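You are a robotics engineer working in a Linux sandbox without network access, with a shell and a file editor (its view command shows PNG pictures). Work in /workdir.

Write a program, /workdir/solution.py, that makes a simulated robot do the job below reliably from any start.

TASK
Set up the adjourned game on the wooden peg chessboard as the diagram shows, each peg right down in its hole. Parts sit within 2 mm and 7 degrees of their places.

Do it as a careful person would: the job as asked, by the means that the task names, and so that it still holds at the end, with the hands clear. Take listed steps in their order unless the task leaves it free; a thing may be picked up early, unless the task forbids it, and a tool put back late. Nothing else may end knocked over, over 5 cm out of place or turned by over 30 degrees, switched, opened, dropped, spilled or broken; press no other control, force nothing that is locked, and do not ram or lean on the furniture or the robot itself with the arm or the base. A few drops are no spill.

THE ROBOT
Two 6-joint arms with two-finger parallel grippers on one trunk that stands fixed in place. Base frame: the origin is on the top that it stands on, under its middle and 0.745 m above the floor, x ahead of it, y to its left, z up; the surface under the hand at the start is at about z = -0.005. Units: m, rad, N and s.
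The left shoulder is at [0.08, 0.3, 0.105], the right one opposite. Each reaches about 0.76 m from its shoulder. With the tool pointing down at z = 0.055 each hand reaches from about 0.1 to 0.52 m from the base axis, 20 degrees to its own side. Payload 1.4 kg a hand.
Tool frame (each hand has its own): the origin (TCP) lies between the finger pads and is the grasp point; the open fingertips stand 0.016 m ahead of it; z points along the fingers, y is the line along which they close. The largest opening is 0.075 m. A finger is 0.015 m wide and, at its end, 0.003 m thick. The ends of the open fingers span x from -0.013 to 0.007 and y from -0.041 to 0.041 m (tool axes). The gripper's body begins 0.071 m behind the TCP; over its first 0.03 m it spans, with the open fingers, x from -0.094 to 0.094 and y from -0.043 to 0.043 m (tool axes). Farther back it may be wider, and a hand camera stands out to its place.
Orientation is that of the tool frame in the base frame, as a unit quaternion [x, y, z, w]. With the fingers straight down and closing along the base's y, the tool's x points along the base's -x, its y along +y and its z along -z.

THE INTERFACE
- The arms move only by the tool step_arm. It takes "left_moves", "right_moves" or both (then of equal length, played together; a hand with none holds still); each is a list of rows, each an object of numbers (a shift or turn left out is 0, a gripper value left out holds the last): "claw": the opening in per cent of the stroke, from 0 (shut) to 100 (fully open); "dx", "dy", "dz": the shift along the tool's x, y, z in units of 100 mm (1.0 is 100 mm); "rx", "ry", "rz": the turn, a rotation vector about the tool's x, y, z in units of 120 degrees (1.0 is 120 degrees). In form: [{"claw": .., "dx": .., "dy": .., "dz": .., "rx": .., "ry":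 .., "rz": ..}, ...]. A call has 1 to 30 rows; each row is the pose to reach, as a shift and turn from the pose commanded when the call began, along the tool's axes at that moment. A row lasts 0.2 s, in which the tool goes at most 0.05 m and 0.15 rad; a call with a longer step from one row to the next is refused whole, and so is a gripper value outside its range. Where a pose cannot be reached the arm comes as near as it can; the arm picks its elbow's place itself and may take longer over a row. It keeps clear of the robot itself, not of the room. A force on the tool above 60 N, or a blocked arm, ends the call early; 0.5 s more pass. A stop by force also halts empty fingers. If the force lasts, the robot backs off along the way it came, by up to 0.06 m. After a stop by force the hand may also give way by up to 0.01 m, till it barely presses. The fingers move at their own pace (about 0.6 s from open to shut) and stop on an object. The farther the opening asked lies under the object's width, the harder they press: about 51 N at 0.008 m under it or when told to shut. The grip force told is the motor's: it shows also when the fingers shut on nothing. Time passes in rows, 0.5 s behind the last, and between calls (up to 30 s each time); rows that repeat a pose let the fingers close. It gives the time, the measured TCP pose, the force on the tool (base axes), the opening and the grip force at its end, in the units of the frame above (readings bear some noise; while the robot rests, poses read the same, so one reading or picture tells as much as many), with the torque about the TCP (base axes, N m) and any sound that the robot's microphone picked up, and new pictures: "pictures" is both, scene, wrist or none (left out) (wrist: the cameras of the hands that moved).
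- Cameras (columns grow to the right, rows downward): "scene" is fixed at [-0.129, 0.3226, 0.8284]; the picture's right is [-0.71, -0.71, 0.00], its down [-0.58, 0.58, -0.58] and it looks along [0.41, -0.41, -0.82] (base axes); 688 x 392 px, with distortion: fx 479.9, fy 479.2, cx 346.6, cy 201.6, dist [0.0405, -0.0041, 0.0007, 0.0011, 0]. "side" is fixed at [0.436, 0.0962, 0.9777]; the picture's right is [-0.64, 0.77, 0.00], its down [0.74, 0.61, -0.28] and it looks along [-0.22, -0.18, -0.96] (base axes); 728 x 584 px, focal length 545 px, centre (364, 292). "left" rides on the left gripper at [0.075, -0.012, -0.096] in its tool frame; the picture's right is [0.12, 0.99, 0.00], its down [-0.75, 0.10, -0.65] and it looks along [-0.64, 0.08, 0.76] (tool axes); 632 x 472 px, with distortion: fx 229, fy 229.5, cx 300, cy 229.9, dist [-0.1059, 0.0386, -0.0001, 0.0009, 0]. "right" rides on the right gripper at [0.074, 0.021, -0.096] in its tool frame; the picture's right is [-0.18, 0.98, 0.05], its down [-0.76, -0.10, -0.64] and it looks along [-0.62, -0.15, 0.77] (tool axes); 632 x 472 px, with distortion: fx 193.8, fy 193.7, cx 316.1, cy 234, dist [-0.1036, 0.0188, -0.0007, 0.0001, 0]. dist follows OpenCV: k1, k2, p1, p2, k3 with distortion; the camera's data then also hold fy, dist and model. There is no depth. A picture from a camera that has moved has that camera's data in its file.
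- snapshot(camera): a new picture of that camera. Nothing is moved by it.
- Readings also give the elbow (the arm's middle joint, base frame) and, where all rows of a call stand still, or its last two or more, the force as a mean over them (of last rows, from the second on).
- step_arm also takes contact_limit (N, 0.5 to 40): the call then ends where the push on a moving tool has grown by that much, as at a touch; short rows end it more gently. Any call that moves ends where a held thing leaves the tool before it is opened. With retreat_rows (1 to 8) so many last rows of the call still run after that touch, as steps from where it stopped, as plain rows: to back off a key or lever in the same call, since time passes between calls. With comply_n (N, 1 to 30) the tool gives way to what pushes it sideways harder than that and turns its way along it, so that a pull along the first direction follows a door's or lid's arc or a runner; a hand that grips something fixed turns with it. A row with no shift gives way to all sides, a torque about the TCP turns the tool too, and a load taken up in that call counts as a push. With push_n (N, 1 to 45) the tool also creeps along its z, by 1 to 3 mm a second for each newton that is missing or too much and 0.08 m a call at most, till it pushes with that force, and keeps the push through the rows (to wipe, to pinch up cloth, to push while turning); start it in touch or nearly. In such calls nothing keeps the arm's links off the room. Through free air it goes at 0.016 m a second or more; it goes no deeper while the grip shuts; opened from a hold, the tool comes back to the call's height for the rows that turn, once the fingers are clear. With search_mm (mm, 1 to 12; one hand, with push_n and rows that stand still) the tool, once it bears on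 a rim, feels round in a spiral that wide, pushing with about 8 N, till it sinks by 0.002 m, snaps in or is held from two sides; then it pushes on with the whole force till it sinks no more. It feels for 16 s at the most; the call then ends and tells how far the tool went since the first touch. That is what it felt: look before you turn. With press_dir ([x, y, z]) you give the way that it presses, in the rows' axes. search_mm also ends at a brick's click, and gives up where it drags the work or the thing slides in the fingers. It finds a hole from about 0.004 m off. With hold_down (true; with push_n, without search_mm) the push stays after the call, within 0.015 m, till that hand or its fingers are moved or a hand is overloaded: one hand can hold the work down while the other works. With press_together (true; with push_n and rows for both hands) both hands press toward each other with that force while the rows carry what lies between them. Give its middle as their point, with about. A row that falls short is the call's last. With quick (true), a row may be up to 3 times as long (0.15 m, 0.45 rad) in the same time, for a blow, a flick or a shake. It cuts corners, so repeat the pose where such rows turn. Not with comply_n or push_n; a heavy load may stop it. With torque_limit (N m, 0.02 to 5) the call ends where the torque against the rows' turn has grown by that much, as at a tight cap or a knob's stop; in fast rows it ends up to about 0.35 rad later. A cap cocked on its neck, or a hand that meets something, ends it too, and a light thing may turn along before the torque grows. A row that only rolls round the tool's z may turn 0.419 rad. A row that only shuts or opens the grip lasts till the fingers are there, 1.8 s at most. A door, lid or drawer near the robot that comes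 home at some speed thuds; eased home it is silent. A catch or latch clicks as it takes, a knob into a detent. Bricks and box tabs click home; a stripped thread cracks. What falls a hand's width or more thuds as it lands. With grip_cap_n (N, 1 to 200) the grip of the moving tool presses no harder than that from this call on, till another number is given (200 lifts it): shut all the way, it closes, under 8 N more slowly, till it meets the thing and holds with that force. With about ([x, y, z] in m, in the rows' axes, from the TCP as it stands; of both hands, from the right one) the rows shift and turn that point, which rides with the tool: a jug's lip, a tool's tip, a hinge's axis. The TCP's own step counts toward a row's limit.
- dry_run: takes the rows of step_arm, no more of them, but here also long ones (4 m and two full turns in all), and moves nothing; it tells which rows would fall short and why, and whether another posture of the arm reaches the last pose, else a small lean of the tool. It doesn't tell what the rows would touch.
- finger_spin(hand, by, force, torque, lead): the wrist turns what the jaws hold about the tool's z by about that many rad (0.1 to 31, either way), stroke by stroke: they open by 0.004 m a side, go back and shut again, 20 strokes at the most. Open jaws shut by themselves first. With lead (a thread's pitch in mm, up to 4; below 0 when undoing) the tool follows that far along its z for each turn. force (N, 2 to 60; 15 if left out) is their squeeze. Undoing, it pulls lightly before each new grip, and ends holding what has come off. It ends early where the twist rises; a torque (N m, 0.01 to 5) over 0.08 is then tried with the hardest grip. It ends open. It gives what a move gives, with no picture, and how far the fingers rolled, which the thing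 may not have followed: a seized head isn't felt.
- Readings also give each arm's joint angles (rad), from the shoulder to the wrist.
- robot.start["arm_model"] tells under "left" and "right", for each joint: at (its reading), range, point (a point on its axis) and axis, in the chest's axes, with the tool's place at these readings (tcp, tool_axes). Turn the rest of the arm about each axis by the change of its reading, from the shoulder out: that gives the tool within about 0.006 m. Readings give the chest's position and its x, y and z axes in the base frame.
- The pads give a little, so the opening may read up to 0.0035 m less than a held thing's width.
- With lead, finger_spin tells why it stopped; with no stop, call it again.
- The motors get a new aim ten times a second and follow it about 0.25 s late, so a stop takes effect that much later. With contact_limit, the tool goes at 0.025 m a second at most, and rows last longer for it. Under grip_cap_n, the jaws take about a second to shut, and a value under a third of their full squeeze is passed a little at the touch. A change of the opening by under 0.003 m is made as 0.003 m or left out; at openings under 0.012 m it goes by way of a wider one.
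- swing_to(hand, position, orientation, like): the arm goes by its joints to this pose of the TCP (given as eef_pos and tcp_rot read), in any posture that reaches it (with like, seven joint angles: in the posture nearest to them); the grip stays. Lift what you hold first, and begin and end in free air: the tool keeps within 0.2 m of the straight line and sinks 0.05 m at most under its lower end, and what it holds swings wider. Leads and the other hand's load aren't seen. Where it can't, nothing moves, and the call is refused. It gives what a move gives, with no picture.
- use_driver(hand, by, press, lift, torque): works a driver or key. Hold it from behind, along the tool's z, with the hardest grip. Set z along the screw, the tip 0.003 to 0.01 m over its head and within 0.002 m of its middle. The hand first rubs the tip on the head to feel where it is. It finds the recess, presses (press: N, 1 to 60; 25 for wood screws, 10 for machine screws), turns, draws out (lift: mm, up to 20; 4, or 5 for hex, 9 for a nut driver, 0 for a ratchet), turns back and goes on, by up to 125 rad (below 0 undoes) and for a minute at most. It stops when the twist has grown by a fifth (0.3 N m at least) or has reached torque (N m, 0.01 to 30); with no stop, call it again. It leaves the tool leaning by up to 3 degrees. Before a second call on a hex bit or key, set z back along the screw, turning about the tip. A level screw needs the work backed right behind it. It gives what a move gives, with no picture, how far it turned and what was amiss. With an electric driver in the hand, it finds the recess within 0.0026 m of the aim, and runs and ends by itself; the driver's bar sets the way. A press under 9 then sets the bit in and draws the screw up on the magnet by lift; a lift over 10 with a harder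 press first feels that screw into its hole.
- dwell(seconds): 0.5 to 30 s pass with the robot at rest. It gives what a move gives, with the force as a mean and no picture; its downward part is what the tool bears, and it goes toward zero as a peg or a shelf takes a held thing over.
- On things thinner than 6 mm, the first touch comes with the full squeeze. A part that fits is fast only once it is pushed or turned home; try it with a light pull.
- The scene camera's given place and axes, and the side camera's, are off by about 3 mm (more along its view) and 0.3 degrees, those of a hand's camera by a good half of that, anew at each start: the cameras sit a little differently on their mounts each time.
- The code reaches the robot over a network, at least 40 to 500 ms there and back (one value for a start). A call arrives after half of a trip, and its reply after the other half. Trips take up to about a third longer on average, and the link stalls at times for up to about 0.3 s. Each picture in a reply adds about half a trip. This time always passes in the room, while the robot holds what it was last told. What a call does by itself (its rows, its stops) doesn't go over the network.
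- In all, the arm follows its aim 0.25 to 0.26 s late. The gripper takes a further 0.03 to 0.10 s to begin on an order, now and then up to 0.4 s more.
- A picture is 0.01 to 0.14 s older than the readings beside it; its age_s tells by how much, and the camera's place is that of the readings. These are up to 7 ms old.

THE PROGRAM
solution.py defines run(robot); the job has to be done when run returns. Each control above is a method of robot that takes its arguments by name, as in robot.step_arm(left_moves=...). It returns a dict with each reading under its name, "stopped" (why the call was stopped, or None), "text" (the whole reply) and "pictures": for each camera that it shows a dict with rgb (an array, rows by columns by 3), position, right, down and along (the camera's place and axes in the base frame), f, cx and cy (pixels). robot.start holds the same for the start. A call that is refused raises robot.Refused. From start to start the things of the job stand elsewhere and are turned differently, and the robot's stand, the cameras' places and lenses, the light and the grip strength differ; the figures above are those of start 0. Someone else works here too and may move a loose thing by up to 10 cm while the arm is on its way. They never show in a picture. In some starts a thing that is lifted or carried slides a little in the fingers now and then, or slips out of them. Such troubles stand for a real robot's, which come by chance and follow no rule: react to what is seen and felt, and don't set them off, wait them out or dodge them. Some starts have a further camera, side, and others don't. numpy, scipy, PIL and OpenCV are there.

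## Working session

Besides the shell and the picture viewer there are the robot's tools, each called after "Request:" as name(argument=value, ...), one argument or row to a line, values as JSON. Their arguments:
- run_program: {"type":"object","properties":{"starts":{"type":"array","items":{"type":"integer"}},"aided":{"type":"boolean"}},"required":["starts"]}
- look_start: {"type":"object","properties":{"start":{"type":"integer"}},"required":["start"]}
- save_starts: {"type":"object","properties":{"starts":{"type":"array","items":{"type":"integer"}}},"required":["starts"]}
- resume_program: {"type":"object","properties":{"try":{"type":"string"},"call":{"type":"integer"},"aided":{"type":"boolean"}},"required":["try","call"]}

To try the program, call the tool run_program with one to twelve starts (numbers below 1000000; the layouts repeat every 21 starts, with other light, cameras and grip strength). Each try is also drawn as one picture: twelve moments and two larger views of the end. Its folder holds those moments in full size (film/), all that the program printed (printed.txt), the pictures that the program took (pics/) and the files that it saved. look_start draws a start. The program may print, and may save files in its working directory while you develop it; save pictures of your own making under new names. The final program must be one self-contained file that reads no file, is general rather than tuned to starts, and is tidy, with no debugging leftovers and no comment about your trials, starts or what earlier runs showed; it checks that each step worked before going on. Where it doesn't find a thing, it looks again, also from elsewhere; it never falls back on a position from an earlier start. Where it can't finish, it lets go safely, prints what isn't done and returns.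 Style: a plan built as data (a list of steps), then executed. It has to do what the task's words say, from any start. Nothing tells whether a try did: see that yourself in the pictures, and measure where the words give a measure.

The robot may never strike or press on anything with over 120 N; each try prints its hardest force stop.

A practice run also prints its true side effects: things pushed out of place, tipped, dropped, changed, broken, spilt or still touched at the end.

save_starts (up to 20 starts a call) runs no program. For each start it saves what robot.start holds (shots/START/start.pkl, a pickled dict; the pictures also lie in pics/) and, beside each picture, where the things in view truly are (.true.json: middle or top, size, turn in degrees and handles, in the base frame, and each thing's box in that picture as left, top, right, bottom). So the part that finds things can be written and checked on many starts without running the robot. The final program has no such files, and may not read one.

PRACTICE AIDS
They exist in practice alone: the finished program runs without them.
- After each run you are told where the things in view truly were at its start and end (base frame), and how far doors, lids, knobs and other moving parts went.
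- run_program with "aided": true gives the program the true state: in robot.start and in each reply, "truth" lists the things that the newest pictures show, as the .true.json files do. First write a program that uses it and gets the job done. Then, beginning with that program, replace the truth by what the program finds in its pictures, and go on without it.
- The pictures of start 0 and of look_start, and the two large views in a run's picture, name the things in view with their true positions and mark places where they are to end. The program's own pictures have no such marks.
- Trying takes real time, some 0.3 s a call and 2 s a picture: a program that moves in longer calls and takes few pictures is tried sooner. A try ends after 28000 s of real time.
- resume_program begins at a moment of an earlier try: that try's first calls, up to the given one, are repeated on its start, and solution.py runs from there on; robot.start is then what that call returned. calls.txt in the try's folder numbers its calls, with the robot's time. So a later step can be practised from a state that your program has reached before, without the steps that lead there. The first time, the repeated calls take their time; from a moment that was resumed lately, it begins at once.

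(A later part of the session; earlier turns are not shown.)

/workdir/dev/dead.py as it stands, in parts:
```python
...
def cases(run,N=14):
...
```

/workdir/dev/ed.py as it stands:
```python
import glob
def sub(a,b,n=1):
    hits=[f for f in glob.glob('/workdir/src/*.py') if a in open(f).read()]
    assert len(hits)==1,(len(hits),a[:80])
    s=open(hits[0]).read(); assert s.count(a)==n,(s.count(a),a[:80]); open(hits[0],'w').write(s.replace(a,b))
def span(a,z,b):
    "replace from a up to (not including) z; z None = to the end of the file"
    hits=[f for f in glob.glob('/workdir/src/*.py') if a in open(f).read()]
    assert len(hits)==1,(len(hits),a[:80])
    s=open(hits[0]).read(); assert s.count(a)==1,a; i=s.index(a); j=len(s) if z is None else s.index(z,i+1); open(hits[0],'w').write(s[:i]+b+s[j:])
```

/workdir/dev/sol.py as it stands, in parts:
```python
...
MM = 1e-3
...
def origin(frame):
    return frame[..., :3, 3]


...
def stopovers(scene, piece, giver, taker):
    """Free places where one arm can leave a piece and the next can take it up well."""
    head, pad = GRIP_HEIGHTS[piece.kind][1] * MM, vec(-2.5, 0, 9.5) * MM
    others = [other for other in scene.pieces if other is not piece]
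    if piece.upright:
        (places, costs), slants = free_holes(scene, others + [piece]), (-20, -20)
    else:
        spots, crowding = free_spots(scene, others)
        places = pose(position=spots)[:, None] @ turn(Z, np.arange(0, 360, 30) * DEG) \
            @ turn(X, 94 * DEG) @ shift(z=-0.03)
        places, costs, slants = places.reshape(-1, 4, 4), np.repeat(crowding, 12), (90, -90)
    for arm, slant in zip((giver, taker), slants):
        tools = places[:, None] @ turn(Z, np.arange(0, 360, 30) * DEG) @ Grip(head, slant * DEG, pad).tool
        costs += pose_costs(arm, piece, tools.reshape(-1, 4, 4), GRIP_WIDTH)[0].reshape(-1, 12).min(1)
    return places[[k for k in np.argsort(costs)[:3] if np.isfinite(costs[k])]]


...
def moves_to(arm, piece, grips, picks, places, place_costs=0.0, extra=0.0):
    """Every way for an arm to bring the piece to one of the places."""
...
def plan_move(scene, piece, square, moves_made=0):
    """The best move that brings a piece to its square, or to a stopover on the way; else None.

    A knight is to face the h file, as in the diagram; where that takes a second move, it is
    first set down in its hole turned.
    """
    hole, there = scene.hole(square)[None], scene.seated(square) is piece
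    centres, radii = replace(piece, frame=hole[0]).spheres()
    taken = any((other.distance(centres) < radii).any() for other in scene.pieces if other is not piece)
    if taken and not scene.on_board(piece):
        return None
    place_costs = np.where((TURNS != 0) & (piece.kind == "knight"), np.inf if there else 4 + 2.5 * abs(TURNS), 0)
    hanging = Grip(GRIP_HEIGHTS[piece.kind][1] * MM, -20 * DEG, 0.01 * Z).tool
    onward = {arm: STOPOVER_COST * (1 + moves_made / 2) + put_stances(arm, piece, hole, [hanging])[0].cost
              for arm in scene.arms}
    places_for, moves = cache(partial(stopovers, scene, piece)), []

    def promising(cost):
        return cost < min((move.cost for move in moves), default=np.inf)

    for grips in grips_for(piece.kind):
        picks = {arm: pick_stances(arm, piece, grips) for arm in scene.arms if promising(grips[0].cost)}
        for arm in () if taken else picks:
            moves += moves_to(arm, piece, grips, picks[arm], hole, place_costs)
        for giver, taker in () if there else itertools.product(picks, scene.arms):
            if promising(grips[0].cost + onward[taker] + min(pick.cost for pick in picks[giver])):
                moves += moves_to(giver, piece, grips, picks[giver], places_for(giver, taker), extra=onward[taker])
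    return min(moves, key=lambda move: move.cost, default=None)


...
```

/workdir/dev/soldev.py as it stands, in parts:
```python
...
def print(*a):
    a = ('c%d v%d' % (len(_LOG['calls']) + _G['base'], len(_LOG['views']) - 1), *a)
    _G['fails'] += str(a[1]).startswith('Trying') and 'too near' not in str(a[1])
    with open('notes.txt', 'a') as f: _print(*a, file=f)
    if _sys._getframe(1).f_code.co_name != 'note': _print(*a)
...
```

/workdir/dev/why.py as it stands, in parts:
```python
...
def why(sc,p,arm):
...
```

```bash
cd /workdir/dev; cat > t.py <<'E'
from dead import *
from why import why
for run,k in (('022_start20',13),('023_start112',4),('023_start116',0),('023_start122',9),('023_start119',1)):
    for i,(R,q,sq) in enumerate(cases(run)):
        if i==k: print(run,origin(R.sc.board)/MM); why(R.sc,q,R.sc.arms[1]); break
E
python t.py | cut -c1-150
```

```text
022_start20 [346.8 -94.5  22. ]
red pawn [ 278.7 -493.7    9.1] [ 49. -87.  -9.]
 width 0.014 usable 561 best inf
    [-10. -55. -83.] [-62.  69. -38.] [('right', -14.8), ('sill', -13.7), ('table', 5.2)]
    [-10. -55. -83.] [-62.  69. -38.] [('right', -15.3), ('sill', -14.1), ('table', 3.8)]
 width 0.02 usable 198 best inf
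    [-20. -42. -88.] [-59.  77. -23.] [('sill', -17.0), ('right', -16.5), ('table', 0.5)]
    [-20. -42. -88.] [-59.  77. -23.] [('right', -17.2), ('sill', -14.4), ('table', 4.7)]
 width 0.039 usable 499 best inf
    [-61. -27. -74.] [-62. -42.  67.] [('sill', -5.2), ('table', -4.1), ('red knight', 14.3)]
    [-61. -27. -74.] [-62. -42.  67.] [('sill', -8.9), ('table', -2.2), ('right', 13.2)]
023_start112 [342.  -19.7  22. ]
red pawn [ 312.2 -393.2    9.1] [-60.  79.  -9.]
 width 0.014 usable 588 best inf
    [ -5. -56. -83.] [-66.  64. -39.] [('red queen', 0.5), ('table', 3.8), ('right', 12.6)]
    [ 13. -62. -78.] [-62.  56. -55.] [('red queen', 0.3), ('table', 4.3), ('sill', 6.4)]
 width 0.02 usable 236 best inf
    [  6. -66. -74.] [-66.  53. -53.] [('table', 3.9), ('sill', 11.2), ('right', 13.4)]
    [ 13. -62. -78.] [-62.  56. -55.] [('sill', 2.5), ('table', 5.0), ('right', 6.4)]
 width 0.039 usable 425 best inf
    [-45. -22. -86.] [-72. -49.  50.] [('sill', -3.6), ('red queen', -3.3), ('table', 6.3)]
    [-48. -34. -81.] [-68. -45.  59.] [('red queen', -3.6), ('sill', 2.2), ('table', 9.8)]
023_start116 [337.4 -51.8  22. ]
red king [ 364.7 -193.3    8. ] [ 84. -53.  -9.]
 width 0.014 usable 618 best inf
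    [  2. -47. -88.] [-89.  40. -23.] [('blk2', 0.4), ('table', 3.1), ('blk3', 3.2)]
    [  2. -47. -88.] [-89.  40. -23.] [('blk2', 0.4), ('table', 4.6), ('blk3', 6.0)]
 width 0.02 usable 300 best inf
    [ 55.   7. -83.] [-66.  65. -38.] [('blk3', -1.9), ('table', 4.2), ('blk2', 6.6)]
    [ 50.  -0. -86.] [-68.  61. -40.] [('blk3', -2.1), ('table', 5.3), ('blk2', 8.2)]
 width 0.064 usable 241 best inf
    [ -4.  27. -96.] [-54. -82. -21.] [('blk3', 0.1), ('table', 0.7), ('red pawn', 4.9)]
    [ 25.  54. -81.] [-47. -66. -59.] [('blk3', -0.0), ('table', 0.1), ('blk2', 7.6)]
023_start122 [323.3 -19.9  22. ]
red king [ 538.2 -282.3    8. ] [99. -6. -9.]
 width 0.014 usable 220 best 2.6848180425622084
    [ 42.  -3. -91.] [-90.   6. -42.] [('table', 5.2), ('farR', 5.4), ('card', 9.9)]
    [ 43.   6. -90.] [-90.  11. -42.] [('table', 4.2), ('farR', 5.9), ('card', 18.6)]
 width 0.02 usable 107 best 0.8118304749613023
    [ 26.  -2. -97.] [-96.   6. -26.] [('table', 9.7), ('card', 9.8), ('farR', 15.4)]
    [ 42.  -3. -91.] [-90.   6. -42.] [('table', 9.2), ('card', 10.1), ('farR', 29.1)]
 width 0.064 usable 194 best inf
    [ 11.  30. -95.] [ 9. 95. 31.] [('farR', -12.2), ('card', -11.6), ('table', 6.0)]
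    [ 12.  39. -91.] [ 9. 91. 41.] [('farR', -12.2), ('card', 0.8), ('table', 6.3)]
023_start119 [ 342.5 -170.8   22. ]
red king [ 149.7 -489.1    8. ] [-65.  76.  -9.]
 width 0.014 usable 566 best inf
    [  5. -51. -86.] [-67.  62. -41.] [('Rrod', -0.9), ('upper', -0.1), ('red pawn', -0.1)]
    [  5. -51. -86.] [-67.  62. -41.] [('upper', -1.2), ('red pawn', -1.2), ('cream pawn', -1.2)]
 width 0.02 usable 249 best inf
    [ 10. -66. -74.] [-69.  49. -53.] [('sill', 1.3), ('table', 3.9), ('Rplate', 7.4)]
    [ 10. -66. -74.] [-69.  49. -53.] [('table', 0.4), ('Rplate', 3.9), ('sill', 4.5)]
 width 0.064 usable 520 best 9.297760806652724
    [-18. -26. -95.] [-74. -60.  31.] [('red pawn', 2.5), ('table', 3.7), ('red pawn', 7.7)]
    [-37. -19. -91.] [-72. -57.  41.] [('red pawn', 1.8), ('sill', 3.3), ('table', 3.6)]
```

```bash
cd /workdir/dev; cat > e11.py <<'E'
from ed import *
sub('''    """Free places where one arm can leave a piece and the next can take it up well."""''','''    """Free places where one arm can leave a piece and the next can take it up, the best first."""''')
sub('np.argsort(costs)[:3] if np.isfinite','np.argsort(costs) if np.isfinite')
sub('''                moves += moves_to(giver, piece, grips, picks[giver], places_for(giver, taker), extra=onward[taker])
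''','''                places = places_for(giver, taker)
                moves_there = partial(moves_to, giver, piece, grips, picks[giver], extra=onward[taker])
                moves = moves + moves_there(places[:3]) or moves_there(places[3:100:4])
''')
E
python e11.py; cd ..; python build.py; cd dev; cat > t.py <<'E'
from dead import *
for run,k in (('023_start122',9),('023_start119',1)):
    for i,(R,q,sq) in enumerate(cases(run)):
        if i==k:
            t=time.time(); m=plan_move(R.sc,q,sq); print(m and (m.cost,len(m.places),m.grip),time.time()-t); break
E
python t.py | cut -c1-200; cd ..; cat build.py; sed -n 1,35p src/10_geometry.py
```

```text
(np.float64(20.280804816520998), 25, Grip(height=0.043000000000000003, slant=-2.0943951023931953, pad=array([-0.,  0.,  0.]), cost=6, swings=False, width=0.014, spin=0.0, twist=0.0)) 3.955820322036743
(np.float64(27.63493348946443), 25, Grip(height=np.float64(0.032), slant=0, pad=array([-0.,  0.,  0.]), cost=7.7, swings=False, width=np.float64(0.064), spin=0.0, twist=-1.6580627893946132)) 4.0771713
import glob,sys
s=''.join(open(f).read() for f in sorted(glob.glob('/workdir/src/*.py')))
import re
clean=re.sub(r'\n *note\(.*','',s)
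open('/workdir/dev/sol.py','w').write(clean)
dev=s+open('/workdir/dev/devlog.py').read().replace("exec(open('/workdir/dev/hooks.py').read())",open('/workdir/dev/hooks.py').read())
open('/workdir/dev/soldev.py','w').write(dev)
if 'lib' not in sys.argv: open('/workdir/solution.py','w').write(clean if 'final' in sys.argv else dev)
"""Sets up the position that the diagram shows on the peg chessboard.

Everything is measured with the two hand cameras. The world frame lies close to the base
frame, with z = 0 on the table; the board's checker pattern ties both arms to it.
Lengths are in metres and angles in radians unless a comment says otherwise.
"""
import itertools
from collections import Counter
from collections.abc import Callable
from contextlib import suppress
from copy import copy
from dataclasses import dataclass, replace
from functools import cache, cached_property, partial

import cv2
import numpy as np
from scipy import ndimage
from scipy.optimize import least_squares, linear_sum_assignment
from scipy.spatial import cKDTree
from scipy.spatial.transform import Rotation

MM = 1e-3
DEG = np.pi / 180
X, Y, Z = np.eye(3)
inv = np.linalg.inv


class Failed(Exception):
    """A step did not have the result it should have."""


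class OutOfReach(Failed):
    """A step was given up before it touched anything."""
```

```bash
cd /workdir; wc -l src/*.py; cat build.py
```

```text
   153 src/10_geometry.py
   150 src/20_shapes.py
   214 src/30_view.py
    95 src/35_reading.py
    49 src/40_table.py
   286 src/45_pieces.py
   142 src/50_scene.py
   304 src/60_arm.py
    43 src/70_survey.py
   221 src/75_planning.py
   288 src/80_handling.py
   300 src/90_job.py
  2245 total
import glob,sys
s=''.join(open(f).read() for f in sorted(glob.glob('/workdir/src/*.py')))
import re
clean=re.sub(r'\n *note\(.*','',s)
open('/workdir/dev/sol.py','w').write(clean)
dev=s+open('/workdir/dev/devlog.py').read().replace("exec(open('/workdir/dev/hooks.py').read())",open('/workdir/dev/hooks.py').read())
open('/workdir/dev/soldev.py','w').write(dev)
if 'lib' not in sys.argv: open('/workdir/solution.py','w').write(clean if 'final' in sys.argv else dev)
```

```bash
cd /workdir; cat src/90_job.py
```

```text
# ---------------------------------------------------------------- the job

ROUNDS, MOST_FAILURES = 4, 24   # passes over the open squares, and failed moves in all


class Job:
    def __init__(self, robot):
        self.scene = Scene()
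        self.arms = self.scene.arms = [Arm(robot, hand, self.scene) for hand in HANDS]
        self.views = []
        self.position = {}      # (colour, kind) by (file, rank), as the diagram shows
        self.lost = Counter()   # the pieces that the last search of the whole table did not find
        self.failures = self.checks = 0

    def park(self, but=None):
        for arm in sorted(self.arms, key=lambda arm: abs(arm.tool[1, 3])):
            if arm is not but and abs(arm.aim - arm.rest).max() > 0.03:
                arm.travel(arm.rest)

    def survey(self, points, distance, count, normal=Z, arms=None, enough=0.0):
        """Takes pictures of the points from several sides."""
        views = []
        for arm, q in choose_views(arms or self.arms, points, normal, distance, count, enough):
            try:
                self.park(but=arm)
                arm.travel(q, STROKE)
                views.append(arm.look())
            except Failed as reason:
                print(f"Leaving out a viewpoint: {reason}")
        return views

    def find_board(self):
        """Finds the board, calibrates both arms on it and reads which side is White's."""
        scene = self.scene
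        for count in (2, 4, 8):
            if scene.board is None:
                self.views += self.survey(grid(np.arange(0.2, 0.46, 0.04), np.arange(-0.45, 0.4, 0.04)), 0.3, count)
        if scene.board is None:
            raise Failed("the board was not found")
        for wanted in (5, 8, 11):
            for arm, _ in itertools.product(self.arms, range(3)):
                arm.other.choose_rest()
                if len(arm.sightings) < wanted:
                    self.views += self.survey(scene.board_points(), 0.2, wanted + 2 - len(arm.sightings), arms=[arm])
            match = label_match([(view, view.pose @ view.board_in_camera) for view in self.views
                                 if view.board_in_camera is not None])
            note("board", round(match, 2), [round(arm.scatter(), 2) for arm in self.arms])
            if wanted == 5 and max(arm.scatter() for arm in self.arms) > 3.5:
                print("The board was moved between two pictures; measuring it anew")
                self.views, self.arms[0].sightings, self.arms[1].sightings = [], [], []
            elif abs(match) > 0.1:
                break
        else:
            raise Failed("the board's labels could not be read")
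        scene.anchored = True
        half_turn = turn(Z, np.pi * (match < 0))
        scene.board = scene.board @ half_turn
        for view in self.views:
            view.refresh()
            if view.board_in_camera is not None:
                view.board_in_camera = view.board_in_camera @ half_turn

    def read_card(self):
        """Finds the card behind the board and reads the position from its diagram."""
        scene, sightings, views = self.scene, [], list(self.views)
        foot, yaw = combinations(np.arange(0.42, 0.65, 0.02), np.arange(-20, 21, 5) * DEG)
        planes = leaning_plane(foot, scene.site[1], yaw)
        for attempt in range(5):
            found = [(view, find_checker(view, planes, CARD_SQUARE)) for view in views]
            sightings += [(view, card) for view, card in found
                          if card is not None and abs(card[2, 1] - np.sin(CARD_LEAN)) < 0.08]
            if sightings:
                places = np.array([origin(card) for _, card in sightings])
                apart = length(places[:, None] - places)
                central = apart.sum(1).argmin()
                scene.card = sightings[central][1]
                agreeing = list(itertools.compress(sightings, apart[central] < 0.02))
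                self.position = attempt and read_diagram(agreeing) or {}
                if self.position:
                    return
                card, span = scene.card, np.linspace(-4, 4, 7) * CARD_SQUARE
            else:
                card = leaning_plane(0.5, scene.site[1]) @ shift(y=0.16)
                span = np.linspace(-0.3, 0.3, 9)
            views = self.survey(apply(card, grid(span, span)), 0.22, 3 + attempt, card[:3, 2])
        raise Failed("the diagram could not be read")

    def work_area(self, step, border, spot=None, radius=np.inf):
        """A grid over the part of the table where pieces may be, within radius of the spot.

        border widens that part toward the robot and to the left.
        """
        middle = np.zeros(2) if spot is None else spot[:2]
        low = np.maximum(middle - radius, (0.03 - border[0], self.scene.site[1] - 0.41))
        high = np.minimum(middle + radius, (0.6, self.scene.site[1] + 0.39 + border[1]))
        return grid(*(np.arange(*ends, step) for ends in zip(low, high)))

    def missing(self):
        known = Counter((piece.colour, piece.kind) for piece in self.scene.pieces)
        return list((Counter(self.position.values()) - known).elements())

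    def recheck(self, pieces, views, decide):
        """Fits known pieces to new views; returns those in doubt or, to decide, forgets the gone ones."""
        scene, doubtful = self.scene, []
        for piece in pieces:
            near = best_views(views, scene, piece.at(PEG + 0.003), 6)
            if scene.on_board(piece):
                near = [view.tied_to(scene.board) for view in near]
            fits = [fit_piece(replace(piece, frame=piece.frame @ turn(Z, roll * DEG)), near, scene,
                              SEATED if piece.upright else LOOSE)
                    for roll in range(0, 360, 90 if piece.kind == "knight" else 360)]
            seen = max(fits, key=lambda fit: fit.score + 0.04 * (fit is fits[0]))
            note("check", piece, seen)
            score = seen.score * scene.footing(seen)
            unchanged = length(seen.at(0) - piece.at(0)) < (0.0025 if scene.on_board(piece) else 0.004)
            plain = len(near) >= 2 and score > SURE and not (piece.kind == "knight" and scene.on_board(piece))
            if not decide and not (plain and unchanged):
                doubtful.append(piece)
            elif score < LIKELY:
                scene.pieces.remove(piece)
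            else:
                piece.frame, piece.score = seen.frame, seen.score
        return doubtful

    def seek(self, area, views, decide):
        """Adds the missing pieces that show in the area; returns those in doubt."""
        sought, doubtful = self.missing(), []
        found = assign(find_candidates(views, self.scene, area, sought, len(sought) < 4), sought) if sought else []
        note("found", found)
        for piece, lead in found:
            plain = piece.score > SURE and lead > 0.12 and piece.kind != "knight"
            sure = plain or decide and piece.score > LIKELY and lead > 0.04
            (self.scene.pieces if sure else doubtful).append(piece)
        return doubtful

    def take_stock(self, spot=None):
        """Finds where all pieces are now, looking round the spot first and everywhere if need be."""
        scene = self.scene
        searches = [(0.16, (0.05, 0)), (np.inf, (0, 0)), (np.inf, (0.09, 0.08))]
        for radius, border in searches[spot is None:]:
            points = self.work_area(0.03, border, spot, radius)
            points = points[apply(inv(scene.card), points)[..., 2] > -0.07]
            views, self.views = self.views, []
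            views += self.survey(points, 0.25, 18, enough=0.02) if np.isinf(radius) else self.survey(points, 0.2, 6)
            for view in views:
                view.refresh()
            if np.isinf(radius):
                scene.trays = find_trays(views, self.work_area(0.0015, (0, 0.12)),
                                         [Box(scene.board, BOARD_SIZE), *POLE, *ARM_STANDS])
            area = self.work_area(0.003, border, spot, radius)
            known = [piece for piece in scene.pieces if length((points - piece.middle)[:, :2]).min() < 0.03]
            known = self.recheck(known, views, False)
            doubtful = known + self.seek(area, views, False)
            if doubtful:
                close = [piece.middle + grid([-0.015, 0.015], [-0.015, 0.015]) for piece in doubtful]
                views += self.survey(close, 0.15, min(2 + len(doubtful), 8))
                self.recheck(known, views, True)
                self.seek(area, views, True)
            scene.seen_free += [piece.middle for piece in scene.pieces if not scene.on_board(piece)]
            if not Counter(self.missing()) - self.lost:
                break
        self.lost = Counter(self.missing())

    def piece_for(self, square):
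        """The loose piece that goes to this square; like pieces share out their squares by distance."""
        scene, wanted = self.scene, self.position[square]
        squares = [other for other in self.open_squares() if self.position[other] == wanted]
        done = [scene.seated(other) for other in self.position if other not in self.open_squares()]
        pieces = [piece for piece in scene.pieces if (piece.colour, piece.kind) == wanted and piece not in done]
        ways = [length(piece.middle - origin(scene.hole(other))) ** 2 for other in squares for piece in pieces]
        pairs = zip(*linear_sum_assignment(np.reshape(ways, (len(squares), len(pieces)))))
        return next((pieces[column] for row, column in pairs if squares[row] == square), None)

    def open_squares(self):
        return [square for square, wanted in self.position.items()
                if str(self.scene.seated(square)) != " ".join(wanted)]

    def turned_knight(self, square):
        """The knight on this square if it does not face the h file, else None."""
        piece, limit = self.scene.seated(square), (5 if self.checks < 2 else 8) * DEG
        if piece and piece.kind == "knight" and piece.frame[:3, 0] @ self.scene.board[:3, 0] < np.cos(limit):
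            return piece
        return None

    def unfinished(self):
        return [square for square in self.position if square in self.open_squares() or self.turned_knight(square)]

    def clear_hands(self):
        """Gets both hands into free air and empty; returns where a piece was set aside, if one was."""
        spot = None
        for arm in sorted(self.arms, key=lambda arm: arm.held is not None):
            for attempt in range(5):
                try:
                    arm.send_to(arm.q)
                    if attempt:     # away from the robot
                        arm.line(shift(x=0.008) @ arm.tool)
                    arm.rise()
                    if arm.held:
                        self.park(but=arm)
                        set_aside(arm)
                        spot = origin(arm.tool)
                    break
                except Failed as reason:
                    print(f"Freeing the {arm.hand} hand: {reason}")
            if arm.held:
                set_down(arm)
                spot = origin(arm.tool)
        return spot

    def fill(self, square):
        """Brings the right piece to a square, looking again and trying anew where a move fails."""
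        before = self.failures
        for count in range(8):
            piece = self.piece_for(square) or self.turned_knight(square)
            hopeful = piece and self.failures < min(before + 3, MOST_FAILURES)
            move = hopeful and plan_move(self.scene, piece, square, count)
            if not move:
                note("left", piece)
                return
            note("move", move, square)
            try:
                self.park(but=move.arm)
                for action in actions(move):
                    action(move)
            except Failed as reason:
                print(f"Trying anew: {reason}")
                untouched, spot = isinstance(reason, OutOfReach) and not move.arm.held, origin(move.arm.tool)
                move.arm.barred.append(move.arm.solve(move.pick.tool))
                aside = self.clear_hands()
                if not untouched:
                    self.failures += 1
                    self.take_stock(None if self.failures == before + 2 else spot if aside is None else aside)
            else:
                if not move.into_hole:      # it may have rolled
                    self.take_stock(origin(move.arm.tool))

    def check_board(self):
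        self.checks += 1
        self.lost.clear()
        self.take_stock(origin(self.scene.board))

    def describe(self, square):
        return f"{' '.join(self.position[square])} on {'abcdefgh'[square[0]]}{square[1] + 1}"


# ---------------------------------------------------------------- the plan

@dataclass
class Step:
    name: str
    action: Callable
    vital: bool = False     # the later steps of its plan cannot do without it


def opening_plan(job):
    return [Step("raise the hands", job.park),
            Step("find the board", job.find_board, vital=True),
            Step("read the diagram", job.read_card, vital=True),
            Step("find the pieces", job.take_stock)]


def setting_plan(job):
    """A step for each open square, standing pieces and short ones first, and a look at the result."""
    def order(square):
        piece, (colour, kind) = job.piece_for(square), job.position[square]
        return not (piece and piece.upright), HEIGHT[kind], colour

    return [Step(f"put the {job.describe(square)}", partial(job.fill, square))
            for square in sorted(job.unfinished(), key=order)] + [Step("check the board", job.check_board)]


def closing_plan(job):
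    return [Step("let go", job.clear_hands), Step("take the hands away", job.park)]


def execute(plan, job):
    """Runs the steps in turn; after one that fails, the hands are freed first."""
    for step in plan:
        try:
            step.action()
        except Exception as reason:
            print(f"Could not {step.name}: {reason}")
            note("trace")
            with suppress(Exception):
                job.clear_hands()
            if step.vital:
                return


def run(robot):
    job = Job(robot)
    execute(opening_plan(job), job)
    for _ in range(ROUNDS):
        if job.unfinished():
            execute(setting_plan(job), job)
    execute(closing_plan(job), job)
    left = [job.describe(square) for square in job.unfinished()] if job.position else ["the whole position"]
    print(f"Not done: {', '.join(left)}" if left else "The position is set up")
```

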